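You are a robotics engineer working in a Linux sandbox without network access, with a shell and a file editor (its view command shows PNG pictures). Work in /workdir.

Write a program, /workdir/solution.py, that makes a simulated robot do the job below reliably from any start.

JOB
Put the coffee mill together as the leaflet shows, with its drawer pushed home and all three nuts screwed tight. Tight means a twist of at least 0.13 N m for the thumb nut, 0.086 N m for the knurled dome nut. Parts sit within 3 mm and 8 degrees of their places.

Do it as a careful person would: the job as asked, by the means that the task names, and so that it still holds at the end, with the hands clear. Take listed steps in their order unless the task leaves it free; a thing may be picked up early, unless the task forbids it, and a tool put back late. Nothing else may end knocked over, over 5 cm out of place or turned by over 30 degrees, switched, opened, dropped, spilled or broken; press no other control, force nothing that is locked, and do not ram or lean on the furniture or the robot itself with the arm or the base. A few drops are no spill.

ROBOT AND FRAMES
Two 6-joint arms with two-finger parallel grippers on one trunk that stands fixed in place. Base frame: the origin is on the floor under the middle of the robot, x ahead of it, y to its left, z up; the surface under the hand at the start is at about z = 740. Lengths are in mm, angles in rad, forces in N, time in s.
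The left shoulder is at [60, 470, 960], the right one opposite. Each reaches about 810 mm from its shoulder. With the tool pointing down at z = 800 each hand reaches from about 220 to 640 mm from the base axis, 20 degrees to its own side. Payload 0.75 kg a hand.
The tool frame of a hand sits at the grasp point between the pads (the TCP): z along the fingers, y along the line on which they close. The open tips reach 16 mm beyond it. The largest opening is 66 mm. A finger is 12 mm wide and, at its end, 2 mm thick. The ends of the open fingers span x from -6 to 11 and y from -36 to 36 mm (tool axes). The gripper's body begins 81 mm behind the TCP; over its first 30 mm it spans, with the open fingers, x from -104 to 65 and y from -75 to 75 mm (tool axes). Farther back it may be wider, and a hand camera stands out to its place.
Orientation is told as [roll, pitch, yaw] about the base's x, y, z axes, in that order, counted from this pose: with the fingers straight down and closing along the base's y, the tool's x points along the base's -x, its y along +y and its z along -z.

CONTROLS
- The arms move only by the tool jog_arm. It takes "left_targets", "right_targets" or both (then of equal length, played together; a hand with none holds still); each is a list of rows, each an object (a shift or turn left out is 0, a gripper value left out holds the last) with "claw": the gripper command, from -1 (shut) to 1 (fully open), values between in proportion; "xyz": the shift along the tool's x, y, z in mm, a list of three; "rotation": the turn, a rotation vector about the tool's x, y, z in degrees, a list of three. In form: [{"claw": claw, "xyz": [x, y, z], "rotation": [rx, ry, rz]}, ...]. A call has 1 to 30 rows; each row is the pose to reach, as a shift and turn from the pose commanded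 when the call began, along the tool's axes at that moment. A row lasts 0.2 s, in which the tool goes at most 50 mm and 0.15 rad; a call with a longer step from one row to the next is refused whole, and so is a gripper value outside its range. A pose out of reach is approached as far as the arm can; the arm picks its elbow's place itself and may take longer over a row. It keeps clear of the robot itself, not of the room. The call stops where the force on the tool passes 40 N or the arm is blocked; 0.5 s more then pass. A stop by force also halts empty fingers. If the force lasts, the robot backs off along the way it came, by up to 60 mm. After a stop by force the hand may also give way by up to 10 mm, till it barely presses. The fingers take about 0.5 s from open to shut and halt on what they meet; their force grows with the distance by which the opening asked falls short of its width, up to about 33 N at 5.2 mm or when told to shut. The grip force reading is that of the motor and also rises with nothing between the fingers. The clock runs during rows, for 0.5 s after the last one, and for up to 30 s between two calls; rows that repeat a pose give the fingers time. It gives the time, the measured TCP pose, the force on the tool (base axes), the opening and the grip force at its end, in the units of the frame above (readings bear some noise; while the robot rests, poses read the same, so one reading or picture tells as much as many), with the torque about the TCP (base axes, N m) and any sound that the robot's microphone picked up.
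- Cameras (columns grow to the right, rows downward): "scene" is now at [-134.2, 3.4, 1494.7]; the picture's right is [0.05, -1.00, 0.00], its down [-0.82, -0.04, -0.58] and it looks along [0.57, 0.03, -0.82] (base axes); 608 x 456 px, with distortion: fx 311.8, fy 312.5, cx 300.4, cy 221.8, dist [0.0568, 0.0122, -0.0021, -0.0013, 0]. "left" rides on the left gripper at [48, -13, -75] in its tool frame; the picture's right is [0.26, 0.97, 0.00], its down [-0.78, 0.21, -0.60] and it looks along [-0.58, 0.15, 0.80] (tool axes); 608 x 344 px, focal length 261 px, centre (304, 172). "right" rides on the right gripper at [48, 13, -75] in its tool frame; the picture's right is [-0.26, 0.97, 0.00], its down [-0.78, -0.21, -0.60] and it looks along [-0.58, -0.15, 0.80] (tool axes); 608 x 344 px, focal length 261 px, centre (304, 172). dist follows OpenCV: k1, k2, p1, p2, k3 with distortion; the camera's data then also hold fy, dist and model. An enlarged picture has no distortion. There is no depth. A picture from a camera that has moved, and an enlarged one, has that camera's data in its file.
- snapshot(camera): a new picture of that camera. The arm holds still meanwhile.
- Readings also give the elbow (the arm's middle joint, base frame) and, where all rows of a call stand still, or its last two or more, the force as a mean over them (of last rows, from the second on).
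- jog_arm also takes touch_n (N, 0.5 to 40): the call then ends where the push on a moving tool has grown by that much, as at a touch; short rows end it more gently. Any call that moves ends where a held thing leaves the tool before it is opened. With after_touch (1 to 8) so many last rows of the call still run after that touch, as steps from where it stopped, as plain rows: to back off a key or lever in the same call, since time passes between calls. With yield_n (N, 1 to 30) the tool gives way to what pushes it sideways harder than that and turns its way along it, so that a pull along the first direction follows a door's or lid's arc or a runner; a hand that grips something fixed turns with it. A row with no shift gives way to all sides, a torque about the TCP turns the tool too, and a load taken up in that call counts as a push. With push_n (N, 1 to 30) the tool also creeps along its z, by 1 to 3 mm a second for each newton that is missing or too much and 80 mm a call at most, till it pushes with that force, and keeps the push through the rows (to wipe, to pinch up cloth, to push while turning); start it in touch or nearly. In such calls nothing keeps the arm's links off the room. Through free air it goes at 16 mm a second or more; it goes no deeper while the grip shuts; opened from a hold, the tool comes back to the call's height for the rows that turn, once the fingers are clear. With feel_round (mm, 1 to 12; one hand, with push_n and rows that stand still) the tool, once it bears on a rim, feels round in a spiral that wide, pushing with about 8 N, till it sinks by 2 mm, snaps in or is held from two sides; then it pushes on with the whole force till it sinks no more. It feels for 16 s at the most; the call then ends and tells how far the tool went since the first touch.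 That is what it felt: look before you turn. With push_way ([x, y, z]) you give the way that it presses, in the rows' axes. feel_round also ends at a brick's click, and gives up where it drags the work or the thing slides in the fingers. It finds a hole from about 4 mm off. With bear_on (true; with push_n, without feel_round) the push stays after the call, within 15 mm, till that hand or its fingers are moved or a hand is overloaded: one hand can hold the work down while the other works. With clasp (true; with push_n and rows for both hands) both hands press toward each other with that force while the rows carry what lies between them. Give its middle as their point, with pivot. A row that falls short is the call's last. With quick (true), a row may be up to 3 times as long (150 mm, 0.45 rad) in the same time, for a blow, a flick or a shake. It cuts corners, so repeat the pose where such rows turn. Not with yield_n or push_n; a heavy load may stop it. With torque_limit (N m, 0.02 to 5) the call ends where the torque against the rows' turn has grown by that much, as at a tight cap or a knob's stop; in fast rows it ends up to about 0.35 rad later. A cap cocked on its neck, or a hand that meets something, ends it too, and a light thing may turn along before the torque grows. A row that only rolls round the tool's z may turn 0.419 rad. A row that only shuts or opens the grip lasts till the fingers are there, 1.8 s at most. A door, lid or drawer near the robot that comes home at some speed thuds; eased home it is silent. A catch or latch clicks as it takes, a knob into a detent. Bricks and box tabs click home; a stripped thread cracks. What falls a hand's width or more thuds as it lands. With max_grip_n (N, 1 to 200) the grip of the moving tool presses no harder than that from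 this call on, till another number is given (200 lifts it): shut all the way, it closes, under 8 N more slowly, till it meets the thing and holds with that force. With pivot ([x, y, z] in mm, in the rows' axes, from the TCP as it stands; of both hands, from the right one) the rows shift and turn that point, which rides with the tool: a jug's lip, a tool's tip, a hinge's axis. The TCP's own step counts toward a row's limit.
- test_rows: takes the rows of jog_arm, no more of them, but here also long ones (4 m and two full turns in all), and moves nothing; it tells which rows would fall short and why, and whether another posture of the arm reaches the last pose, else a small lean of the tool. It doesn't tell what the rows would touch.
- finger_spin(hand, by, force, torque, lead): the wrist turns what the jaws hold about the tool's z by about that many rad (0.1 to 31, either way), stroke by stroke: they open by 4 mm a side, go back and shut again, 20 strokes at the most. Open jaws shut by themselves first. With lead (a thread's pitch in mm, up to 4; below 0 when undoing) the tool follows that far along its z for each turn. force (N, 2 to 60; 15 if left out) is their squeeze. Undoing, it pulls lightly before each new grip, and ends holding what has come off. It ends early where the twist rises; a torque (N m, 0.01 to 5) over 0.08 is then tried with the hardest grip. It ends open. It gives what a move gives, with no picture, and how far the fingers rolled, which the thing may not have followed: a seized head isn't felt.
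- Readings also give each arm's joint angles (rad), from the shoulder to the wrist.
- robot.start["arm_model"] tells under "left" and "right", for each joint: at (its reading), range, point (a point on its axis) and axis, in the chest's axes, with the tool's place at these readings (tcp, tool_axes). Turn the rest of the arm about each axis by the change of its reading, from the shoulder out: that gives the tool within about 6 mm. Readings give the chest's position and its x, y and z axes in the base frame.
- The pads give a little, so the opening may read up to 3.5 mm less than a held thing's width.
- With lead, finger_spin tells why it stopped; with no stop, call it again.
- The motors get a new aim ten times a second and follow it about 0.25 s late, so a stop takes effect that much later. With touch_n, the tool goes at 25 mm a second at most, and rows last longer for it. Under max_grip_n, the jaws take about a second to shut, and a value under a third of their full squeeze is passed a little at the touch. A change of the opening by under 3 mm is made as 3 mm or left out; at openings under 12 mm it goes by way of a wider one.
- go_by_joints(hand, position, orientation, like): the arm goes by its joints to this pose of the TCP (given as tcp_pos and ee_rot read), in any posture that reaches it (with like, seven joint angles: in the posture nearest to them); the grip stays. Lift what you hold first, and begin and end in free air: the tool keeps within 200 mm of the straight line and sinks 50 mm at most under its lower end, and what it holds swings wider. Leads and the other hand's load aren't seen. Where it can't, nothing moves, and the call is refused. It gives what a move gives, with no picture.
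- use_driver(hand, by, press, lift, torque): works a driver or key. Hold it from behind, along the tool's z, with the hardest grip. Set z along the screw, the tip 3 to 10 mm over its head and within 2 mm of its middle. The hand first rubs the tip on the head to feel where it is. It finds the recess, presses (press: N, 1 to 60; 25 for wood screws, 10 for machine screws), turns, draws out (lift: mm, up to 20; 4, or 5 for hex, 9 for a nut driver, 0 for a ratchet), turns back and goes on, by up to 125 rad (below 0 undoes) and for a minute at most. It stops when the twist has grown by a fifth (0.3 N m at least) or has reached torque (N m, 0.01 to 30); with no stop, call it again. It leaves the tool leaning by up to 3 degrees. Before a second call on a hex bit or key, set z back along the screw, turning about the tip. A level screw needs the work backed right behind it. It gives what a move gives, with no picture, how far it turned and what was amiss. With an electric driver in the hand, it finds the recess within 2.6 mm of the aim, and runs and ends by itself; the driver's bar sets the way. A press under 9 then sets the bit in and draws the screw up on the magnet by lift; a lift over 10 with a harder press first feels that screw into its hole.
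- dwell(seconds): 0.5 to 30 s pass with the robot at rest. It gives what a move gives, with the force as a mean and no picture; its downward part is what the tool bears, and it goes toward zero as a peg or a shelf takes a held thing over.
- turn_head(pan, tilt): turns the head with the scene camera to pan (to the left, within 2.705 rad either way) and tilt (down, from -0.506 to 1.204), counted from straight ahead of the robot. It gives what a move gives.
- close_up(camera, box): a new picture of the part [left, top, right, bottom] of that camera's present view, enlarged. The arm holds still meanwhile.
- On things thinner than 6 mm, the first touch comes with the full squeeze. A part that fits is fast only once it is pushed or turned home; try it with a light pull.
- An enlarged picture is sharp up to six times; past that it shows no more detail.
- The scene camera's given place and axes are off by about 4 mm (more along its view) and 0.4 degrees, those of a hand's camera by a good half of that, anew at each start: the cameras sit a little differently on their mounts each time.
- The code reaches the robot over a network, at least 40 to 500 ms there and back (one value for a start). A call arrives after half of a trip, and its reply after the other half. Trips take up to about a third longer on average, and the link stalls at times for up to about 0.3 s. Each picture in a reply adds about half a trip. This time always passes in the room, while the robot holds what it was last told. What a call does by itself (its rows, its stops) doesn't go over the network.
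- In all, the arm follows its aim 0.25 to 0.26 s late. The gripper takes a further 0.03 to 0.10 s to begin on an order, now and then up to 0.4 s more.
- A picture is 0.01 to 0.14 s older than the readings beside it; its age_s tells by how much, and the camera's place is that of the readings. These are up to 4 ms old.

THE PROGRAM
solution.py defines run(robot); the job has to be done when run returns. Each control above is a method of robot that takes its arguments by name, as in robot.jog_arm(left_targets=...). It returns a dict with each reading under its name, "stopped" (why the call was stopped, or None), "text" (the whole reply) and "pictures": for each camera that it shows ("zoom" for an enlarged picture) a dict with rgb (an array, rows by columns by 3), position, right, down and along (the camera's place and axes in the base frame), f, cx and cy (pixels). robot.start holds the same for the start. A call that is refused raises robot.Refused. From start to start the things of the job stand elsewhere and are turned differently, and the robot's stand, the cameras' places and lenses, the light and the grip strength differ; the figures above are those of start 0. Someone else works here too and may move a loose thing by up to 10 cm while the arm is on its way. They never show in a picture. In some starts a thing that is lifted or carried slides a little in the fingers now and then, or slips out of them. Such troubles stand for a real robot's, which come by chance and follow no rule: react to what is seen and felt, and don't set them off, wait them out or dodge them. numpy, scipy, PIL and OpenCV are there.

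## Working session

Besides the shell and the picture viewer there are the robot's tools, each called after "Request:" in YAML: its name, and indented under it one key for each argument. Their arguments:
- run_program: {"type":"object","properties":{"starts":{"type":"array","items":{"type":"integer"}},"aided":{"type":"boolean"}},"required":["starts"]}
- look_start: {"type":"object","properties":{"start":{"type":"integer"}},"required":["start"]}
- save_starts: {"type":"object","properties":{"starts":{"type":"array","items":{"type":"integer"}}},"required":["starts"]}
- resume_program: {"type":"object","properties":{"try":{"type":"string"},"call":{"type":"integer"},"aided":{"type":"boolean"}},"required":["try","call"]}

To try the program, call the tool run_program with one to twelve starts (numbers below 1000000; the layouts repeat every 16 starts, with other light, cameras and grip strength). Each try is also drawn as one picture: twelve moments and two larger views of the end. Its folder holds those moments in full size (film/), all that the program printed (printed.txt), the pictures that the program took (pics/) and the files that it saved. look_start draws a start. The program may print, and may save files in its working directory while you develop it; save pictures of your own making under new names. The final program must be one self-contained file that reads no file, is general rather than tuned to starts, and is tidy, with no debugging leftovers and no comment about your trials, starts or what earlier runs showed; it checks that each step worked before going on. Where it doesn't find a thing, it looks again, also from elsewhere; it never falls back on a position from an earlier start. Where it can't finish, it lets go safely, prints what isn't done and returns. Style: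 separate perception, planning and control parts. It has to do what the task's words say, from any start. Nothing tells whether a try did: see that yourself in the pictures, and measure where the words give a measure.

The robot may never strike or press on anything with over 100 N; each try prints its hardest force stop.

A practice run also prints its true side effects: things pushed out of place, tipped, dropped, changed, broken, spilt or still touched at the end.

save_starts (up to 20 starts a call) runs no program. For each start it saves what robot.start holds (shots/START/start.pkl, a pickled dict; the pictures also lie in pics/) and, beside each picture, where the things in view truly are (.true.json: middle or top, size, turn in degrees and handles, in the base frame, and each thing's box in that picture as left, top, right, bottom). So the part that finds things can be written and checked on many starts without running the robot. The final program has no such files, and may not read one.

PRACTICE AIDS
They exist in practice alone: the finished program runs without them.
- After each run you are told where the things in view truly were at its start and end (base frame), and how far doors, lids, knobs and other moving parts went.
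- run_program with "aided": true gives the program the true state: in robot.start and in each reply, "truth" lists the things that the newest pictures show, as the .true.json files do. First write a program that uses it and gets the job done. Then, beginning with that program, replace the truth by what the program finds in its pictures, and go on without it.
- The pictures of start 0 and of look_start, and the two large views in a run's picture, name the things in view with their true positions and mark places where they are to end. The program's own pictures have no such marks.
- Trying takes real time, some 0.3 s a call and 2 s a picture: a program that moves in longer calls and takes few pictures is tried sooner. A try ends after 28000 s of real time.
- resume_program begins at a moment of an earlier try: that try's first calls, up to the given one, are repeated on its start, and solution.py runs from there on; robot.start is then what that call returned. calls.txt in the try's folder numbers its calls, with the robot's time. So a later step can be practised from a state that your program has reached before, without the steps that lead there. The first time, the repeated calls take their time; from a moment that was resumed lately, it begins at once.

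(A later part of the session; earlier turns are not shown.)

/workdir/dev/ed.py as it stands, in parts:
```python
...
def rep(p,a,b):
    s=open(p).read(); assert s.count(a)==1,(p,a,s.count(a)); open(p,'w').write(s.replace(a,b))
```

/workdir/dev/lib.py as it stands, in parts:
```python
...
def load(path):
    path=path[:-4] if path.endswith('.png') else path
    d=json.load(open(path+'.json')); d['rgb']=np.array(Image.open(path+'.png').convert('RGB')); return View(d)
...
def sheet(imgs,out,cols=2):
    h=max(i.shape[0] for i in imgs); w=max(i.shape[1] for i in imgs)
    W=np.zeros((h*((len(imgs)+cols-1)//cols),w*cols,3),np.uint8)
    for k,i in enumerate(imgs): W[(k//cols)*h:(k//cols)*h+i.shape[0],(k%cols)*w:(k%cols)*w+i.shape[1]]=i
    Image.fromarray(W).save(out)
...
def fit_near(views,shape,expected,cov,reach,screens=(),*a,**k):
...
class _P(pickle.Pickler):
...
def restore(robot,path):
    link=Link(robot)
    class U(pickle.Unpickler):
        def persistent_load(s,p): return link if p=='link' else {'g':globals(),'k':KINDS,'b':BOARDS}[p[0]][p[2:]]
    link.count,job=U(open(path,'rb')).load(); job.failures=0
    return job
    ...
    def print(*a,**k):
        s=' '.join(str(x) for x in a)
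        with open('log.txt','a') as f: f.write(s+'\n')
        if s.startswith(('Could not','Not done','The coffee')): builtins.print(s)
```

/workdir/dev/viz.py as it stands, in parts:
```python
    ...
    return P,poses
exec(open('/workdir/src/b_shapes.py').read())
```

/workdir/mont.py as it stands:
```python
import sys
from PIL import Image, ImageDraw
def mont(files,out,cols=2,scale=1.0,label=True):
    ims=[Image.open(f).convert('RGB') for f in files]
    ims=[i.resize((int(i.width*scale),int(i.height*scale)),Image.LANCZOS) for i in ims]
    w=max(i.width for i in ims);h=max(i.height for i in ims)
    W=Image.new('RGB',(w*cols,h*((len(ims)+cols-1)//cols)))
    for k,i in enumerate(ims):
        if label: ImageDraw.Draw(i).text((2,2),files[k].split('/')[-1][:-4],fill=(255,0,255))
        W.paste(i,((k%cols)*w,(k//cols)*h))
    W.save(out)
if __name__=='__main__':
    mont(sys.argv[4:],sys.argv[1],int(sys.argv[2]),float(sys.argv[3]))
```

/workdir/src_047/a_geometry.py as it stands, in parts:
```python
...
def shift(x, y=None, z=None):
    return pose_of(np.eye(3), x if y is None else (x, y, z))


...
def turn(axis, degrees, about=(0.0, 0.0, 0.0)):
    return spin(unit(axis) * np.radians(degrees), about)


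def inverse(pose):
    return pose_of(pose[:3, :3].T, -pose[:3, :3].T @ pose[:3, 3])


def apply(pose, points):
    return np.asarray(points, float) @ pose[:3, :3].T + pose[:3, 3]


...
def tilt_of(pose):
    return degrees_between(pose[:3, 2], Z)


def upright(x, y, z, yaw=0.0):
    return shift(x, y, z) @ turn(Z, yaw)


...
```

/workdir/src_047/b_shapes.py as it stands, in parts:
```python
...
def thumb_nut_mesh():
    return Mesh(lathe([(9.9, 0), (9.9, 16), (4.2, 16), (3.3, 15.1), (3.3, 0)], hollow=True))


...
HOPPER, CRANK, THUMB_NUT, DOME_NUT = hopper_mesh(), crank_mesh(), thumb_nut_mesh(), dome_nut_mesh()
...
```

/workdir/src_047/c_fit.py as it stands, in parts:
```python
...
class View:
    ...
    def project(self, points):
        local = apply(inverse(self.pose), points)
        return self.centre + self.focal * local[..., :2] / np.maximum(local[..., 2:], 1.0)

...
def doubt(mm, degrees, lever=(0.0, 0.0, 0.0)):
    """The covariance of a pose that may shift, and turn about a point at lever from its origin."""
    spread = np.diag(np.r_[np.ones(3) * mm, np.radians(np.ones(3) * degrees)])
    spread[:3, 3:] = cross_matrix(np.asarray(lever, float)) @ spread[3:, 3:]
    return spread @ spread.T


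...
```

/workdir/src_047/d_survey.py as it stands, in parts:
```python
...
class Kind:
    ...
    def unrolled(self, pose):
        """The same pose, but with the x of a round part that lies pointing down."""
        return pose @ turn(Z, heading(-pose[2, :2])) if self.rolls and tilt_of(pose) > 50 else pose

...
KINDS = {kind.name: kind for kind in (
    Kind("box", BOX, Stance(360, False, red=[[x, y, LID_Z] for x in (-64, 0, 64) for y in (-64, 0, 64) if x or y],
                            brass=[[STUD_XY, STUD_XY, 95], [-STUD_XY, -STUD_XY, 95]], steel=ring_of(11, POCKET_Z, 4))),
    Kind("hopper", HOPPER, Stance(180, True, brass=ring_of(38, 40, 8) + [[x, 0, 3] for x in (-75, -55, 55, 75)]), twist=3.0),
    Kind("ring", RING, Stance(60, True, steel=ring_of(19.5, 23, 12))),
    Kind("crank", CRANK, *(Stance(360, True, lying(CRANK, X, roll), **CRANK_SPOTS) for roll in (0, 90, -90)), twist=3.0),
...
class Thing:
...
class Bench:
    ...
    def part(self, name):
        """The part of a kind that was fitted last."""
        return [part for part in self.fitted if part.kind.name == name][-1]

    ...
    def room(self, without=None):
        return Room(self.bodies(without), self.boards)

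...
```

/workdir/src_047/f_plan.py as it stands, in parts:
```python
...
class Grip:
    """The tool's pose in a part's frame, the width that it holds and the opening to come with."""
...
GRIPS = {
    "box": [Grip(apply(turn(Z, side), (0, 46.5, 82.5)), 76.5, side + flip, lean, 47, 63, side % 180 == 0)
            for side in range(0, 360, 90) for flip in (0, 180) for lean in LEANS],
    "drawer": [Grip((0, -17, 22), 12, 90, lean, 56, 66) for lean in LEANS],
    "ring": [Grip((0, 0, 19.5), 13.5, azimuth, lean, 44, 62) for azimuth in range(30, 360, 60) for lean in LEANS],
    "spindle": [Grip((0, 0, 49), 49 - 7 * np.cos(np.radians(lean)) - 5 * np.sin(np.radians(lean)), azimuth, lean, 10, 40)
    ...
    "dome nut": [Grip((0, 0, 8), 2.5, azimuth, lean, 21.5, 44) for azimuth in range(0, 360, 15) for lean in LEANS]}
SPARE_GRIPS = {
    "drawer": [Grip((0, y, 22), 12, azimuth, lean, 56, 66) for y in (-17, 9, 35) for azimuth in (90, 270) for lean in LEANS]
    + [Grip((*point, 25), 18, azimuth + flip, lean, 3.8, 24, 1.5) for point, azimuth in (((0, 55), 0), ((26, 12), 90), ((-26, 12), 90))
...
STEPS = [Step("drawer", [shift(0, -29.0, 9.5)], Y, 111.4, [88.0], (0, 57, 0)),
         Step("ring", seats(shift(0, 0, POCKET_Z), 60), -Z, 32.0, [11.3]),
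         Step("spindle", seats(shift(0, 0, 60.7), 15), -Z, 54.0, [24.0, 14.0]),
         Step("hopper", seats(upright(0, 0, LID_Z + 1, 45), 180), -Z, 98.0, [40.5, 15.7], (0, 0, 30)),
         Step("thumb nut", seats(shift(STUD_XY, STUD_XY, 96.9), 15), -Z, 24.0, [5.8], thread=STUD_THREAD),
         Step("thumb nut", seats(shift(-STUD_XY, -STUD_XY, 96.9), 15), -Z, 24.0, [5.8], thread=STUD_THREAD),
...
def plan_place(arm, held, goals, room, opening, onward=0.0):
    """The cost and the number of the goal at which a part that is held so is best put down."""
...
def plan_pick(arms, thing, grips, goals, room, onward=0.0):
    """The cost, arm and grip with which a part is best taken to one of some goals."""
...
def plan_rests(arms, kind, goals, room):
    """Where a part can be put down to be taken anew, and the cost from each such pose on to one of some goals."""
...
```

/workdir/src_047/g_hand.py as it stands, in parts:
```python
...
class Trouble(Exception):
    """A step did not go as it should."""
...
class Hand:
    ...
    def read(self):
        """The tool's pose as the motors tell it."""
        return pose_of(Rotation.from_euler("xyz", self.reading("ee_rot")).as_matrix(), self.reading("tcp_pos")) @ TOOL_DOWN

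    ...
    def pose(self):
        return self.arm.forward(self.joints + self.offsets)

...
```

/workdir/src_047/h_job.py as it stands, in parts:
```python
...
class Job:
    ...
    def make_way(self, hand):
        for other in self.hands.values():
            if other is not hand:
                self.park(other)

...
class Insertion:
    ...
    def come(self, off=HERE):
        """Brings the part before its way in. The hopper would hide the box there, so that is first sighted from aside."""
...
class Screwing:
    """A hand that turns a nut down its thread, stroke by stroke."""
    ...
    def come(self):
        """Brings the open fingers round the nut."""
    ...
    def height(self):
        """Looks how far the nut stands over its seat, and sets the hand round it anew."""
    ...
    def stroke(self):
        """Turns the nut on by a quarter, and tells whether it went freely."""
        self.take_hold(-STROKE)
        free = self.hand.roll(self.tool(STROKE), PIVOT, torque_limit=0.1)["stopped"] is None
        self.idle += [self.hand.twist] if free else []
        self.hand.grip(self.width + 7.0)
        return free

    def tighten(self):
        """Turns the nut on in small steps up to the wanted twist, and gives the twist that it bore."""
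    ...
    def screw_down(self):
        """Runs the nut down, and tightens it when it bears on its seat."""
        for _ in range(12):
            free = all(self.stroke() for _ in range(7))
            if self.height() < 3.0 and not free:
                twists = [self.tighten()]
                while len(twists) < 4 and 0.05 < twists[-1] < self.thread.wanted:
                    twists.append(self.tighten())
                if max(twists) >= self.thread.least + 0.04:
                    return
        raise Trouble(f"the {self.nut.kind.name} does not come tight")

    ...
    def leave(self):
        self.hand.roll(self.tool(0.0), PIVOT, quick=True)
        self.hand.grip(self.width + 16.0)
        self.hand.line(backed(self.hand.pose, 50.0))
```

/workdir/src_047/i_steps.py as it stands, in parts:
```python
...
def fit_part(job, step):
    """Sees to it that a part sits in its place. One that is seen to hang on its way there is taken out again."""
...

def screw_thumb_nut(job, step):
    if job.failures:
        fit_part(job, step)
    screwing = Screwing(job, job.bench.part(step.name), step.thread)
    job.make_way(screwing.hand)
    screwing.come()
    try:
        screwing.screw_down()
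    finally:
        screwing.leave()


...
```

Request:
run_program:
  starts: [65,68,69,70,71,72]
  aided: true

```text
start 65: the program ran to its end; ended at 713 s after 417 calls; force stops 0; side effects: none; picture: runs/049_start65/film.png
truly, at the start (base frame, mm): coffee mill box middle [585.0, 14.0, 791.0], turned 80.0 degrees; mill drawer middle [500.0, 296.0, 769.0], turned 143.0 degrees; ring burr middle [492.0, 176.0, 762.0], turned -5.0 degrees; burr spindle middle [667.0, 184.0, 804.0], turned -90.0 degrees; mill hopper middle [655.0, -205.0, 776.0], turned -90.0 degrees; mill crank middle [423.0, -264.0, 758.0], turned 24.0 degrees; thumb nut middle [553.0, -165.0, 758.0], turned -104.0 degrees; thumb nut middle [494.0, -156.0, 758.0], turned 69.0 degrees; knurled dome nut middle [576.0, -355.0, 750.0], turned -166.0 degrees; hopper board middle [595.0, -205.0, 745.0], turned -90.0 degrees
truly, at the end (base frame, mm): coffee mill box middle [294.0, -85.0, 791.0], turned 178.0 degrees; mill drawer middle [295.0, -55.0, 769.0], turned 178.0 degrees; ring burr middle [294.0, -85.0, 827.0], turned -122.0 degrees; burr spindle middle [294.0, -85.0, 855.0], turned -135.0 degrees; mill hopper middle [294.0, -84.0, 853.0], turned -137.0 degrees; mill crank middle [423.0, -264.0, 758.0], turned 24.0 degrees; thumb nut middle [553.0, -165.0, 758.0], turned -104.0 degrees; thumb nut middle [241.0, -135.0, 839.0], turned 70.0 degrees; knurled dome nut middle [576.0, -355.0, 750.0], turned -166.0 degrees; hopper board middle [595.0, -205.0, 745.0], turned -90.0 degrees

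start 68: the program ran to its end; ended at 668 s after 400 calls; force stops 0; side effects: none; picture: runs/049_start68/film.png
truly, at the start (base frame, mm): coffee mill box middle [525.0, 17.0, 791.0], turned -79.0 degrees; mill drawer middle [474.0, 335.0, 767.0], turned -109.0 degrees; ring burr middle [447.0, 147.0, 762.0], turned 16.0 degrees; burr spindle middle [620.0, 181.0, 804.0], turned -89.0 degrees; mill hopper middle [621.0, -198.0, 776.0], turned -89.0 degrees; mill crank middle [433.0, -246.0, 768.0], turned -46.0 degrees; thumb nut middle [442.0, -136.0, 758.0], turned -4.0 degrees; thumb nut middle [533.0, -209.0, 758.0], turned -153.0 degrees; knurled dome nut middle [445.0, -335.0, 750.0], turned -177.0 degrees; burr board middle [549.0, 224.0, 752.0], turned -89.0 degrees; hopper board middle [561.0, -199.0, 745.0], turned -89.0 degrees
truly, at the end (base frame, mm): coffee mill box middle [297.0, -87.0, 791.0], turned -180.0 degrees; mill drawer middle [297.0, -58.0, 769.0], turned -180.0 degrees; ring burr middle [297.0, -87.0, 827.0], turned -119.0 degrees; burr spindle middle [297.0, -86.0, 855.0], turned -120.0 degrees; mill hopper middle [297.0, -86.0, 853.0], turned -135.0 degrees; mill crank middle [433.0, -246.0, 768.0], turned -46.0 degrees; thumb nut middle [246.0, -139.0, 839.0], turned 119.0 degrees; knurled dome nut middle [445.0, -335.0, 750.0], turned -177.0 degrees; hopper board middle [561.0, -199.0, 745.0], turned -89.0 degrees

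start 69: the program ran to its end; ended at 624 s after 423 calls; force stops 0; side effects: none; picture: runs/049_start69/film.png
truly, at the start (base frame, mm): coffee mill box middle [487.0, 61.0, 791.0], turned -94.0 degrees; mill drawer middle [477.0, 384.0, 767.0], turned -156.0 degrees; ring burr middle [460.0, 189.0, 762.0], turned 163.0 degrees; burr spindle middle [615.0, 230.0, 804.0], turned -90.0 degrees; mill hopper middle [622.0, -266.0, 775.0], turned 92.0 degrees; mill crank middle [502.0, -296.0, 758.0], turned 144.0 degrees; thumb nut middle [443.0, -150.0, 758.0], turned 40.0 degrees; thumb nut middle [522.0, -66.0, 758.0], turned -99.0 degrees; knurled dome nut middle [369.0, -194.0, 750.0], turned -111.0 degrees; hopper board middle [545.0, -155.0, 745.0], turned -90.0 degrees; burr board middle [545.0, 275.0, 752.0], turned -90.0 degrees
truly, at the end (base frame, mm): coffee mill box middle [313.0, -60.0, 791.0], turned 177.0 degrees; mill drawer middle [315.0, -30.0, 769.0], turned 177.0 degrees; ring burr middle [312.0, -59.0, 827.0], turned 57.0 degrees; burr spindle middle [313.0, -59.0, 855.0], turned -108.0 degrees; mill hopper middle [313.0, -59.0, 853.0], turned -138.0 degrees; mill crank middle [502.0, -296.0, 758.0], turned 144.0 degrees; thumb nut middle [511.0, -208.0, 758.0], turned 53.0 degrees; thumb nut middle [258.0, -109.0, 839.0], turned -144.0 degrees; knurled dome nut middle [369.0, -194.0, 750.0], turned -111.0 degrees; hopper board middle [545.0, -155.0, 745.0], turned -90.0 degrees
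Could not put on the first thumb nut: the thumb nut is not where it was.

start 70: the program ran to its end; ended at 602 s after 415 calls; force stops 0; side effects: none; picture: runs/049_start70/film.png
truly, at the start (base frame, mm): coffee mill box middle [520.0, 9.0, 791.0], turned -92.0 degrees; mill drawer middle [459.0, 285.0, 769.0], turned -27.0 degrees; ring burr middle [562.0, 181.0, 762.0], turned 32.0 degrees; burr spindle middle [626.0, 194.0, 804.0], turned -86.0 degrees; mill hopper middle [613.0, -192.0, 776.0], turned 100.0 degrees; mill crank middle [472.0, -265.0, 768.0], turned 86.0 degrees; thumb nut middle [521.0, -129.0, 758.0], turned 50.0 degrees; thumb nut middle [476.0, -138.0, 758.0], turned -129.0 degrees; knurled dome nut middle [401.0, -288.0, 750.0], turned 174.0 degrees; burr board middle [554.0, 235.0, 752.0], turned -86.0 degrees; hopper board middle [545.0, -205.0, 745.0], turned -90.0 degrees
truly, at the end (base frame, mm): coffee mill box middle [299.0, -82.0, 791.0], turned -179.0 degrees; mill drawer middle [299.0, -53.0, 769.0], turned -179.0 degrees; ring burr middle [299.0, -83.0, 827.0], turned -59.0 degrees; burr spindle middle [299.0, -83.0, 855.0], turned -121.0 degrees; mill hopper middle [298.0, -82.0, 853.0], turned 46.0 degrees; mill crank middle [472.0, -265.0, 768.0], turned 86.0 degrees; thumb nut middle [521.0, -129.0, 758.0], turned 50.0 degrees; thumb nut middle [248.0, -135.0, 839.0], turned 73.0 degrees; knurled dome nut middle [401.0, -288.0, 750.0], turned 174.0 degrees; hopper board middle [545.0, -205.0, 745.0], turned -90.0 degrees

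start 71: the program ran to its end; ended at 819 s after 406 calls; force stops 0; side effects: none; picture: runs/049_start71/film.png
truly, at the start (base frame, mm): coffee mill box middle [496.0, 7.0, 791.0], turned 20.0 degrees; mill drawer middle [445.0, 291.0, 769.0], turned -58.0 degrees; ring burr middle [616.0, 273.0, 762.0], turned -27.0 degrees; burr spindle middle [626.0, 179.0, 804.0], turned -88.0 degrees; mill hopper middle [630.0, -248.0, 776.0], turned -92.0 degrees; mill crank middle [480.0, -226.0, 768.0], turned 20.0 degrees; thumb nut middle [536.0, -116.0, 758.0], turned 176.0 degrees; thumb nut middle [471.0, -120.0, 758.0], turned -70.0 degrees; knurled dome nut middle [459.0, -308.0, 760.0], turned 31.0 degrees; hopper board middle [545.0, -205.0, 745.0], turned -90.0 degrees; burr board middle [555.0, 221.0, 752.0], turned -88.0 degrees
truly, at the end (base frame, mm): coffee mill box middle [292.0, -82.0, 791.0], turned 175.0 degrees; mill drawer middle [294.0, -53.0, 769.0], turned 175.0 degrees; ring burr middle [292.0, -82.0, 827.0], turned -5.0 degrees; burr spindle middle [292.0, -82.0, 855.0], turned -111.0 degrees; mill hopper middle [292.0, -81.0, 853.0], turned -141.0 degrees; mill crank middle [480.0, -226.0, 768.0], turned 20.0 degrees; thumb nut middle [236.0, -129.0, 839.0], turned 60.0 degrees; knurled dome nut middle [459.0, -308.0, 760.0], turned 31.0 degrees; hopper board middle [545.0, -205.0, 745.0], turned -90.0 degrees

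start 72: the program ran to its end; ended at 539 s after 381 calls; force stops 0; side effects: none; picture: runs/049_start72/film.png
truly, at the start (base frame, mm): coffee mill box middle [459.0, 16.0, 791.0], turned -114.0 degrees; mill drawer middle [536.0, 329.0, 769.0], turned -148.0 degrees; ring burr middle [570.0, 181.0, 762.0], turned -36.0 degrees; burr spindle middle [636.0, 201.0, 804.0], turned -84.0 degrees; mill hopper middle [644.0, -262.0, 776.0], turned 2.0 degrees; mill crank middle [408.0, -277.0, 765.0], turned 59.0 degrees; thumb nut middle [475.0, -126.0, 758.0], turned -129.0 degrees; thumb nut middle [521.0, -141.0, 758.0], turned -173.0 degrees; knurled dome nut middle [496.0, -332.0, 750.0], turned 156.0 degrees; burr board middle [562.0, 238.0, 752.0], turned -84.0 degrees; hopper board middle [545.0, -205.0, 745.0], turned -90.0 degrees
truly, at the end (base frame, mm): coffee mill box middle [307.0, -82.0, 791.0], turned -179.0 degrees; mill drawer middle [305.0, -53.0, 769.0], turned -179.0 degrees; ring burr middle [306.0, -82.0, 827.0], turned -119.0 degrees; burr spindle middle [306.0, -82.0, 855.0], turned -107.0 degrees; mill hopper middle [306.0, -82.0, 853.0], turned 46.0 degrees; mill crank middle [408.0, -277.0, 765.0], turned 59.0 degrees; thumb nut middle [255.0, -135.0, 839.0], turned -88.0 degrees; thumb nut middle [521.0, -141.0, 758.0], turned -173.0 degrees; knurled dome nut middle [496.0, -332.0, 750.0], turned 156.0 degrees; hopper board middle [545.0, -205.0, 745.0], turned -90.0 degrees
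```

```bash
cd /workdir; sed -n '/DONE put on the first thumb/,$p' runs/049_start65/log.txt | grep -v "^  \[" | cut -c1-190; for s in 68 69 70 71 72; do echo == $s; sed -n '/DONE put on the first thumb/,$p' runs/049_start$s/log.txt | grep -v "^  \[" | tail -16 | grep -v "off\|SAVED\|  STOP"| cut -c1-170; done
```

```text
DONE put on the first thumb nut t=381
== SAVED t07 call 227
  stroke right free t0 0.012 t1 0.119 turn 89 grip 27.5 28.1 open 18.6 18.6 [-0.4 -0.8 -0.4] [-1.4  0.6 -0. ]
  stroke right free t0 -0.104 t1 0.050 turn 90 grip 28.1 28.0 open 18.6 18.6 [ 1.2 -3.  -0.5] [-2.1  0.8  0. ]
  stroke right free t0 -0.030 t1 0.121 turn 89 grip 28.1 28.0 open 18.6 17.8 [ 0.2 -4.4 -2.1] [-2.4  1.   0.3]
  stroke right free t0 0.008 t1 0.094 turn 89 grip 28.4 28.4 open 17.8 17.8 [ 0.8 -1.2  0.4] [-0.7  0.8  0.2]
  stroke right free t0 -0.010 t1 0.125 turn 89 grip 27.8 27.8 open 17.8 17.6 [ 0.6 -1.2 -3.1] [-3.3  1.4  0.2]
  stroke right free t0 -0.035 t1 0.057 turn 89 grip 28.1 27.7 open 17.8 17.8 [-0.4 -1.7 -3.7] [-2.1  1.5  0.2]
  stroke right free t0 -0.032 t1 0.146 turn 89 grip 27.6 28.0 open 17.8 17.8 [1.4 0.5 1. ] [-2.1  1.7  0.5]
  off [ 1.36  0.18 -0.13  1.46  2.39 -3.57]
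  height 4.6 [0.05 0.12 0.09 0.12 0.06 0.15]
  stroke right free t0 0.010 t1 0.090 turn 88 grip 27.8 28.2 open 17.8 17.8 [-0.3  0.8  0.1] [-0.1  1.   1.1]
  stroke right free t0 0.011 t1 0.091 turn 89 grip 27.7 27.5 open 17.8 17.8 [2.  2.3 0.1] [-0.3  0.7  1.3]
  stroke right free t0 0.013 t1 0.092 turn 89 grip 28.0 28.5 open 17.8 17.8 [-0.5 -1.6  0.1] [-0.   0.8  1.1]
  stroke right free t0 -0.042 t1 0.143 turn 89 grip 27.8 28.4 open 17.8 17.8 [-0.9 -1.7  0.5] [-0.7  0.4  1.5]
  stroke right free t0 -0.103 t1 0.053 turn 89 grip 27.7 27.8 open 17.8 17.8 [-1.  -2.7 -5.4] [-1.1  0.7  1.6]
  stroke right free t0 -0.018 t1 0.093 turn 89 grip 28.6 27.8 open 17.8 17.8 [ 0.5 -1.2 -2.2] [-1.   1.   1.8]
  stroke right free t0 -0.013 t1 0.075 turn 89 grip 28.0 28.0 open 17.8 17.8 [ 0.2 -1.7  0.7] [-0.2  1.2  1.7]
  off [ 0.99  0.43 -1.37  1.1   1.35 -2.55]
  height 3.1 [0.09 0.09 0.14 0.05 0.09 0.08]
  stroke right free t0 0.010 t1 0.091 turn 89 grip 28.1 27.9 open 17.8 17.8 [1.8 3.3 2.2] [0.2 1.1 1. ]
  stroke right free t0 0.022 t1 0.069 turn 89 grip 27.9 27.7 open 17.8 17.8 [0.7 2.1 0.6] [-0.6  1.   1.8]
  stroke right free t0 -0.088 t1 0.030 turn 89 grip 28.3 27.7 open 17.8 17.8 [-1.3 -1.  -1.1] [-1.7  1.   2.1]
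  stroke right free t0 -0.067 t1 0.072 turn 89 grip 28.3 28.1 open 17.8 17.8 [1.4 1.9 0.7] [-2.2  1.2  2.1]
  stroke right free t0 -0.049 t1 0.105 turn 90 grip 27.7 28.1 open 17.8 17.8 [-2.1 -5.5  0.5] [-2.1  0.7  1.9]
  stroke right free t0 -0.079 t1 0.085 turn 89 grip 28.1 27.6 open 17.8 17.8 [0.7 0.4 1.2] [-2.4  1.6  2.2]
  stroke right free t0 0.000 t1 0.135 turn 89 grip 27.9 28.3 open 17.8 17.8 [ 1.1  0.3 -0.4] [-2.6  1.2  2.1]
  off [ 1.12  0.22 -2.04  1.82  2.36 -4.18]
  height 1.0 [0.07 0.03 0.07 0.1  0.08 0.13]
  stroke right free t0 -0.070 t1 0.102 turn 89 grip 28.2 28.4 open 17.8 17.8 [-1.3 -0.6  0.3] [ 0.3  0.8 -0.5]
  stroke right free t0 -0.161 t1 0.100 turn 89 grip 27.9 27.7 open 17.8 17.8 [-2.  -1.7 -4.3] [ 0.1  0.8 -0. ]
  stroke right free t0 -0.093 t1 0.101 turn 89 grip 27.9 28.3 open 17.8 17.8 [-0.3 -2.7 -1.2] [-1.5  1.1  0.1]
  STOP 355 jog_arm stopped in row 5 (right hand): the torque grew by the amount asked; the commanded pose is now the measured one
  stroke right STOPPED t0 -0.038 t1 -0.168 turn 29 grip 28.2 28.3 open 17.8 17.8 [-0.4  0.1  0.4] [0.1 0.8 0.2]
  off [ 1.57  0.04 -0.38  0.76  0.99 -1.21]
  height 0.3 [0.1  0.08 0.13 0.1  0.1  0.1 ]
== SAVED seated call 361
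  twists [-0.06  0.21  0.25  0.32] 0.093 17.8
  TRUE thumb nut [553.0, -165.0, 758.0] -104.0 0 {}
  TRUE thumb nut [240.0, -135.0, 839.0] 74.0 0 {}
  STOP 372 jog_arm stopped in row 2 (right hand): the torque grew by the amount asked; the commanded pose is now the measured one
  stroke right STOPPED t0 -0.160 t1 -0.131 turn 2 grip 27.5 27.9 open 18.4 18.6 [0.  0.1 0. ] [0.6 0.4 0.4]
  STOP 376 jog_arm stopped in row 3 (right hand): the torque grew by the amount asked; the commanded pose is now the measured one
  stroke right STOPPED t0 -0.120 t1 -0.130 turn 3 grip 27.8 28.2 open 18.4 18.6 [-0.2 -0.6  0.3] [0.6 0.5 0.7]
  twists [ 0.05 -0.03  0.03  0.29  0.31  0.25  0.29  0.17  0.16  0.09  0.13] 0.093 18.6
  twists [ 0.06  0.03 -0.04  0.11  0.32  0.3   0.17  0.25  0.11  0.06  0.06] 0.093 18.6
  STOP 408 jog_arm stopped in row 2 (right hand): the torque grew by the amount asked; the commanded pose is now the measured one
  stroke right STOPPED t0 0.001 t1 -0.040 turn 1 grip 28.1 27.7 open 17.8 18.1 [-1.2 -1.4 -0.5] [ 0.2 -0.5  0.1]
  STOP 412 jog_arm stopped in row 2 (right hand): the torque grew by the amount asked; the commanded pose is now the measured one
  stroke right STOPPED t0 -0.070 t1 -0.079 turn 2 grip 28.2 27.8 open 17.8 18.1 [ 0.  -0.3  0.4] [ 0.3 -0.1  0.1]
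  TRUE thumb nut [553.0, -165.0, 758.0] -104.0 0 {}
  TRUE thumb nut [241.0, -135.0, 839.0] 70.0 0 {}
== 68
  twists [0.17 0.23 0.3 ] 0.129 17.8
  TRUE thumb nut [246.0, -139.0, 839.0] 125.0 0 {}
  TRUE thumb nut [533.0, -209.0, 758.0] -153.0 0 {}
  stroke right STOPPED t0 -0.149 t1 -0.219 turn 4 grip 33.2 33.1 open 18.6 18.9 [-1.  -0.5 -0.9] [0.1 0.2 0.2]
  stroke right STOPPED t0 -0.180 t1 -0.238 turn 3 grip 32.8 32.4 open 18.6 18.9 [-1.9 -0.7  0.8] [ 0.1 -0.5  0.3]
  twists [ 0.02 -0.01  0.25  0.36  0.33  0.28  0.22  0.22  0.15  0.09  0.05] 0.129 18.1
  twists [-0.01 -0.05 -0.01  0.25  0.27  0.26  0.23  0.07  0.09  0.1   0.05] 0.129 18.1
  stroke right STOPPED t0 -0.078 t1 -0.117 turn 3 grip 32.4 33.1 open 18.4 18.6 [-0.8 -1.   0. ] [ 0.3 -0.6  0.2]
  stroke right STOPPED t0 -0.092 t1 -0.098 turn 2 grip 32.6 32.9 open 18.1 18.4 [-1.4 -1.  -0.8] [ 0.4 -0.8  0.2]
  TRUE thumb nut [246.0, -139.0, 839.0] 119.0 0 {}
  TRUE thumb nut [533.0, -209.0, 758.0] -153.0 0 {}
== 69
  twists [0.28 0.37] 0.062 18.4
  TRUE thumb nut [511.0, -208.0, 758.0] 53.0 0 {}
  TRUE thumb nut [258.0, -116.0, 839.0] -132.0 0 {}
  stroke right STOPPED t0 -0.169 t1 -0.240 turn 19 grip 32.9 33.2 open 18.9 17.7 [-1.4 -1.6  0.4] [-0.2  0.1  0.2]
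  stroke right STOPPED t0 -0.150 t1 -0.219 turn 19 grip 33.0 33.1 open 18.9 17.7 [-1.7 -1.3  0.8] [-0.9 -0.8  0.1]
  twists [0.37 0.4  0.48 0.3  0.25 0.26 0.2  0.17 0.06 0.32 0.51] 0.062 17.9
  twists [0.25 0.51 0.46 0.4  0.41 0.32 0.26 0.11 0.04 0.09 0.2 ] 0.062 17.7
  crept [ 1.39  1.76  1.16 -2.32 -5.18  5.91]
  stroke right STOPPED t0 0.100 t1 -0.219 turn 34 grip 33.1 32.8 open 18.4 16.6 [-1.3 -1.5 -2.2] [ 4.2  1.8 -0.2]
  stroke right STOPPED t0 -0.098 t1 0.038 turn 18 grip 33.1 33.3 open 17.9 15.0 [0.5 0.  2.8] [2.8 3.  0. ]
  TRUE thumb nut [511.0, -208.0, 758.0] 53.0 0 {}
  TRUE thumb nut [258.0, -109.0, 839.0] -144.0 0 {}
== 70
  twists [0.02 0.08 0.33 0.41] 0.078 17.7
  TRUE thumb nut [521.0, -129.0, 758.0] 50.0 0 {}
  TRUE thumb nut [248.0, -135.0, 839.0] 77.0 0 {}
  stroke right STOPPED t0 -0.090 t1 -0.180 turn 3 grip 32.9 32.8 open 18.2 18.7 [-1.2 -1.   1. ] [ 0.2  0.5 -0. ]
  stroke right STOPPED t0 -0.080 t1 -0.110 turn 2 grip 33.6 32.4 open 18.2 18.5 [0.8 2.6 0. ] [ 0.1 -0.7  0.4]
  twists [0.09 0.   0.11 0.34 0.48 0.44 0.36 0.3  0.24 0.17 0.14] 0.078 18.2
  twists [ 0.06  0.02 -0.02  0.21  0.49  0.38  0.33  0.3   0.23  0.16  0.09] 0.078 18.2
  stroke right STOPPED t0 -0.156 t1 -0.161 turn 3 grip 32.3 32.5 open 18.2 18.5 [-0.9 -2.3 -0.4] [0.1 0.2 0.1]
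  stroke right STOPPED t0 -0.107 t1 -0.072 turn 3 grip 33.0 33.0 open 17.9 18.2 [0.1 1.2 0.6] [0.1 0.5 0.2]
  TRUE thumb nut [521.0, -129.0, 758.0] 50.0 0 {}
  TRUE thumb nut [248.0, -135.0, 839.0] 73.0 0 {}
== 71
  twists [0.05 0.1  0.34 0.3 ] 0.09 17.7
  TRUE thumb nut [536.0, -116.0, 758.0] 176.0 0 {}
  TRUE thumb nut [235.0, -128.0, 839.0] 68.0 0 {}
  stroke right STOPPED t0 -0.088 t1 -0.119 turn 3 grip 31.7 31.1 open 18.0 18.0 [-1.5 -2.5  0.9] [0.9 0.3 0.2]
  stroke right STOPPED t0 -0.079 t1 -0.079 turn 2 grip 31.9 32.1 open 17.9 17.9 [-1.3 -1.2  0.6] [ 0.6 -1.1  0. ]
  twists [ 0.16  0.13  0.07 -0.08  0.19  0.41  0.38  0.3   0.25  0.14  0.19] 0.09 18.9
  twists [ 0.16  0.17  0.07 -0.01  0.13  0.43  0.37  0.34  0.28  0.25  0.19] 0.09 18.7
  stroke right STOPPED t0 -0.110 t1 -0.150 turn 3 grip 31.9 31.7 open 17.7 17.9 [-0.6 -2.5  0.3] [0.1 1.1 0.3]
  stroke right STOPPED t0 -0.167 t1 -0.109 turn 3 grip 32.1 32.1 open 17.7 17.9 [-1.7 -2.3  0.1] [-0.3  0.   0.2]
  TRUE thumb nut [536.0, -116.0, 758.0] 176.0 0 {}
  TRUE thumb nut [236.0, -129.0, 839.0] 60.0 0 {}
== 72
  twists [0.25 0.29 0.17] 0.086 19.0
  TRUE thumb nut [256.0, -135.0, 839.0] -86.0 0 {}
  TRUE thumb nut [521.0, -141.0, 758.0] -173.0 0 {}
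  stroke right STOPPED t0 -0.209 t1 -0.198 turn 20 grip 21.1 21.0 open 19.0 17.9 [-1.5 -1.6  0.5] [-0.1 -0.5  0.3]
  stroke right STOPPED t0 -0.176 t1 -0.148 turn 21 grip 21.4 20.9 open 19.0 17.9 [-1.4 -1.  -0.4] [-0.2 -0.5  0.2]
  twists [0.28 0.2  0.16 0.11 0.15 0.1  0.06 0.   0.12 0.28 0.24] 0.086 18.5
  twists [0.32 0.23 0.2  0.12 0.11 0.08 0.04 0.03 0.09 0.25 0.29] 0.086 18.2
  stroke right STOPPED t0 -0.050 t1 -0.091 turn 24 grip 20.8 20.9 open 19.0 17.9 [-0.9 -1.5  0.7] [ 0.9  1.1 -0.2]
  stroke right STOPPED t0 -0.130 t1 -0.131 turn 25 grip 21.2 20.7 open 19.0 17.9 [-2.1 -2.8  0.3] [ 0.3 -0.1 -0.3]
  TRUE thumb nut [255.0, -135.0, 839.0] -88.0 0 {}
  TRUE thumb nut [521.0, -141.0, 758.0] -173.0 0 {}
```

```bash
cd /workdir && F=$(ls runs/048_start65/pics/*_zoom.png | awk -F/ '{split($NF,a,"_"); print a[1], $0}' | sort -n | awk '$1>=240 && $1<=303{print $2}'); echo $F | tr ' ' '\n' | sed 's/.*pics.//' | tr '\n' ' '; python3 mont.py pics/m.png 4 0.6 $F
cat > /tmp/h.py <<'EOF'
exec(open('/workdir/dev/lib.py').read()); LOG['on']=False
box=upright(291,-87,740,177)
shape=[(BOX,HERE),(HOPPER,upright(0,0,LID_Z+1,45))]
ims=[]
for n in (326,365,401,437,473,508,546,579,612):
    v=load('runs/048_start65/pics/%03d_zoom'%n); v.screens=[]
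    f=fit_near([v],shape,box,doubt(8,4),25,(),(-6,-3,0,3,6),(0.95,1,1.05))
    best=None
    for z in (90.7,93,95,97):
        g=fit_near([v],[(THUMB_NUT,HERE)],f.pose@shift(52,52,z),doubt([.5,.5,3],.7),3,[(m,f.pose@p) for m,p in shape],(0,))
        if best is None or g.score>best.score: best=g
    print(n,round(f.score,2),round(best.score,2),np.round((inverse(f.pose)@best.pose)[:3,3],1))
    c=v.project(apply(best.pose,Z*8)).astype(int)
    im=(255*(v.rgb/255.)**0.6).astype(np.uint8)[max(c[1]-70,0):c[1]+70,max(c[0]-70,0):c[0]+70]
    ims.append(cv2.resize(im,None,fx=3,fy=3,interpolation=cv2.INTER_CUBIC))
sheet(ims,'pics/m2.png',3)
EOF
python3 /tmp/h.py
```

```text
244_zoom.png 248_zoom.png 250_zoom.png 253_zoom.png 258_zoom.png 261_zoom.png 262_zoom.png 263_zoom.png 264_zoom.png 265_zoom.png 266_zoom.png 269_zoom.png 271_zoom.png 273_zoom.png 281_zoom.png 285_zoom.png 292_zoom.png 294_zoom.png 303_zoom.png 326 0.49 0.63 [52.4 51.8 91.9]
365 0.32 0.53 [52.2 51.1 92.2]
401 0.34 0.59 [52.  51.7 92.3]
437 0.37 0.59 [51.9 52.2 92.2]
473 0.38 0.58 [52.  52.4 92.1]
508 0.36 0.59 [52.5 51.8 92.1]
546 0.37 0.6 [52.7 52.  91.5]
579 0.41 0.61 [51.7 52.4 91.7]
612 0.4 0.59 [52.5 52.1 91.1]
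```

View /workdir/pics/m.png

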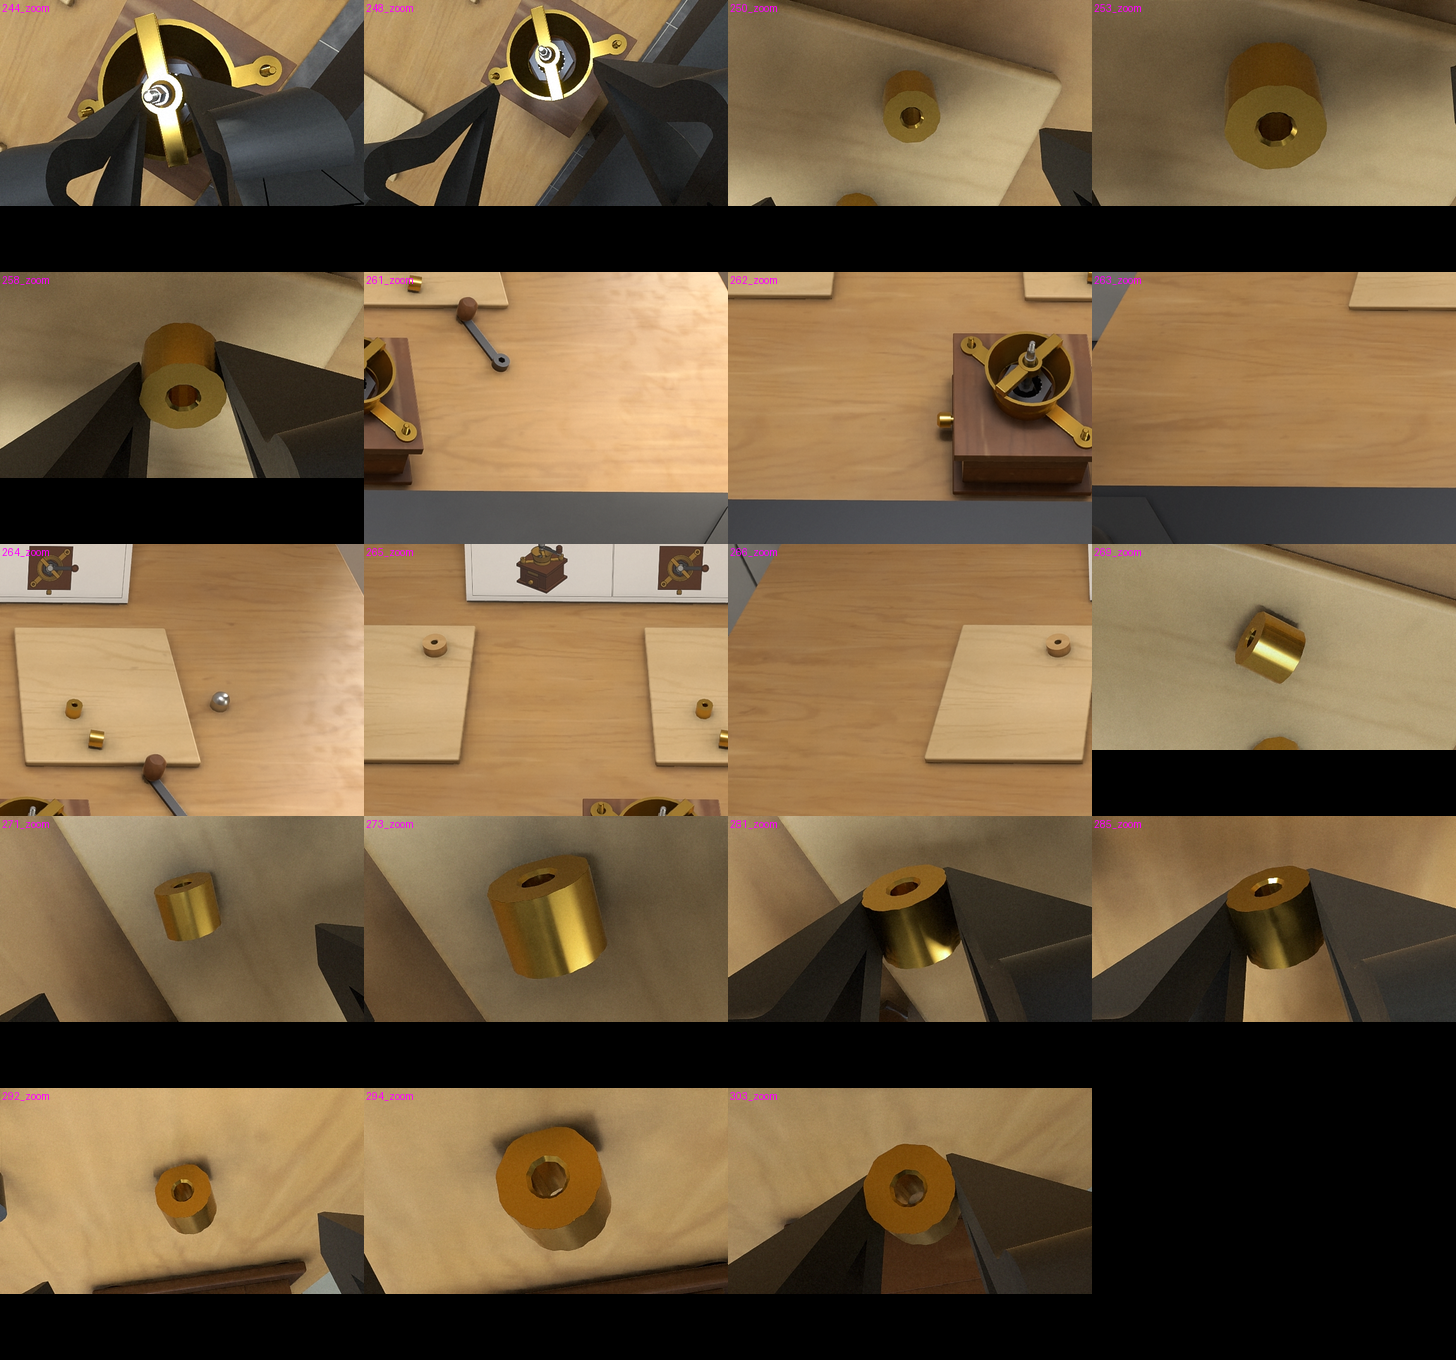

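View /workdir/pics/m2.png

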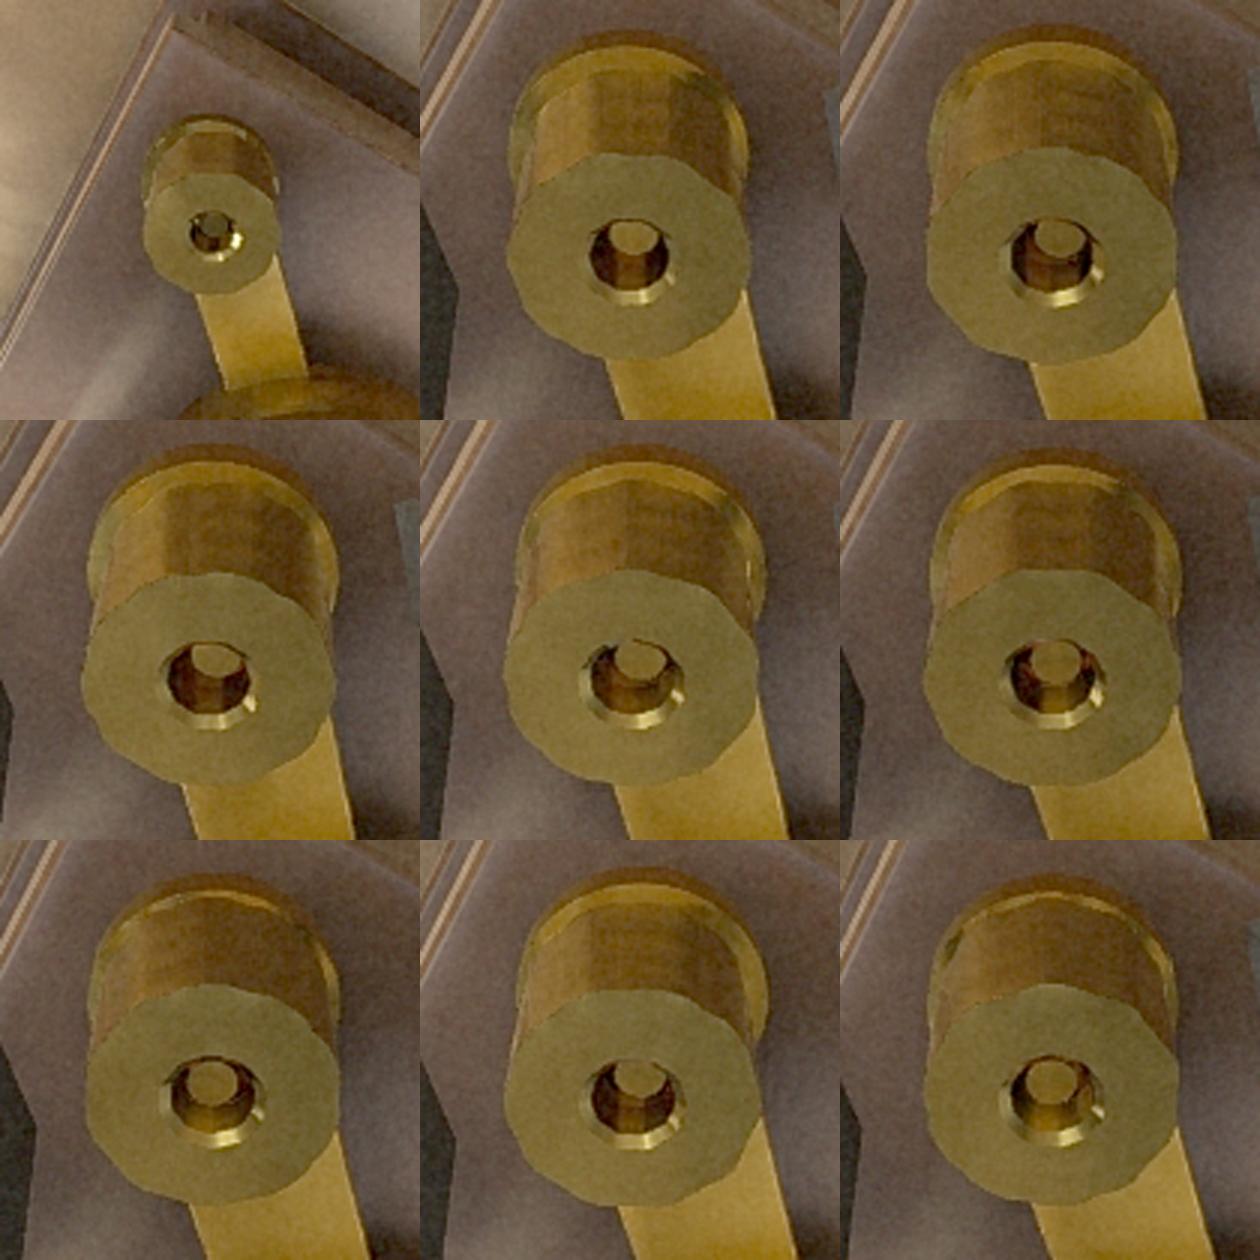

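```bash
cd /workdir
cat > /tmp/e.py <<'EOF'
exec(open('/workdir/dev/ed.py').read())
rep('src/b_shapes.py','(4.2, 16), (3.3, 15.1), (3.3, 0)], hollow=True))','(4.2, 16), (3.3, 15.1), (3.3, 0.9), (4.2, 0)], hollow=True))')
rep('src/d_survey.py','if self.rolls and tilt_of(pose) > 50 else pose','if self.rolls and 50 < tilt_of(pose) < 130 else pose')
rep('src/f_plan.py','''SPARE_GRIPS = {
''','''END_FOR_END = turn(X, 180, THUMB_NUT.middle)
SPARE_GRIPS = {
    "thumb nut": [Grip((0, 0, 5), 5, azimuth, lean, 19.5, 42, rest=END_FOR_END) for azimuth in range(0, 360, 15) for lean in (45, 50)],
''')
rep('src/h_job.py','''        """Runs the nut down, and tightens it when it bears on its seat."""
        for _ in range(12):
            free = all(self.stroke() for _ in range(7))
            if self.height() < 3.0 and not free:
                twists = [self.tighten()]
                while len(twists) < 4 and 0.05 < twists[-1] < self.thread.wanted:
                    twists.append(self.tighten())
                if max(twists) >= self.thread.least + 0.04:
                    return
        raise''','''        """Runs the nut down, and tightens it when it bears on its seat. Gives False if it only spins there."""
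        spins = 0
        for _ in range(12):
            free = all(self.stroke() for _ in range(7))
            low = self.height() < 3.0
            spins += low and free
            if spins == 4:
                return False
            if low and not free:
                twists = [self.tighten()]
                while len(twists) < 4 and 0.05 < twists[-1] < self.thread.wanted:
                    twists.append(self.tighten())
                if max(twists) >= self.thread.least + 0.04:
                    return True
        raise''')
rep('src/i_steps.py','''def screw_thumb_nut(job, step):
    if job.failures:
        fit_part(job, step)
    screwing = Screwing(job, job.bench.part(step.name), step.thread)
    job.make_way(screwing.hand)
    screwing.come()
    try:
        screwing.screw_down()
    finally:
        screwing.leave()
''','''def turn_over(job, step):
    """Takes a thumb nut off its stud and puts it back on its other end."""
    bench, nut = job.bench, job.bench.fitted.pop()
    bench.loose.append(Thing(nut.kind, bench.box.pose @ nut.pose @ END_FOR_END))
    job.failures = 0
    fit_part(job, step)


def screw_thumb_nut(job, step):
    """Both ends of a thumb nut look alike, so one that does not take the thread is tried the other way up."""
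    if job.failures:
        fit_part(job, step)
    for turned in range(3):
        if turned:
            turn_over(job, step)
        screwing = Screwing(job, job.bench.part(step.name), step.thread)
        job.make_way(screwing.hand)
        screwing.come()
        try:
            if screwing.screw_down():
                return
        finally:
            screwing.leave()
    raise Trouble("the thumb nut does not take the thread")
''')
rep('src/i_steps.py','''        screwing.screw_down()
    finally:
        screwing.leave()
        left.line''','''        if not screwing.screw_down():
            raise Trouble("the dome nut only spins")
    finally:
        screwing.leave()
        left.line''')
EOF
python3 /tmp/e.py && cat > /tmp/p.py <<'EOF'
exec(open('/workdir/dev/lib.py').read())
class R: 
    start=pickle.load(open('/workdir/shots/0/start.pkl','rb'))
for s in (65,68,69,70,71,72):
  for k in (4,5):
    job=restore(R,'runs/049_start%d/t06.pkl'%s); b=job.bench; step=STEPS[k]; kind=KINDS['thumb nut']
    thing=Thing(kind,b.box.pose@shift(*step.places[0][:2,3],90.7)@END_FOR_END); b.loose.append(thing)
    goals=[b.box.pose@p for p in step.places]; room=b.room(thing); t=time.time()
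    c=plan_pick(job.arms,thing,GRIPS[kind.name],goals,room)
    rests,onward=plan_rests(job.arms,kind,goals,room)
    d=plan_pick(job.arms,thing,GRIPS[kind.name]+SPARE_GRIPS[kind.name],rests,room,onward)
    if d[1]:
        cost,n=plan_place(job.arms[d[1]],inverse(d[2].pose),rests,room,33,onward)
        print(s,k,c[0],round(d[0],1),d[1],np.round((thing.pose@d[2].pose)[:3,2],2),np.round(rests[n][:3,3]),np.round(rests[n][:3,2]),round(onward[n],1),round(time.time()-t,1))
    else: print(s,k,'none')
EOF
python3 /tmp/p.py
```

```text
65 4 none
65 5 none
68 4 none
68 5 none
69 4 none
69 5 none
70 4 none
70 5 none
71 4 none
71 5 none
72 4 none
72 5 none
```

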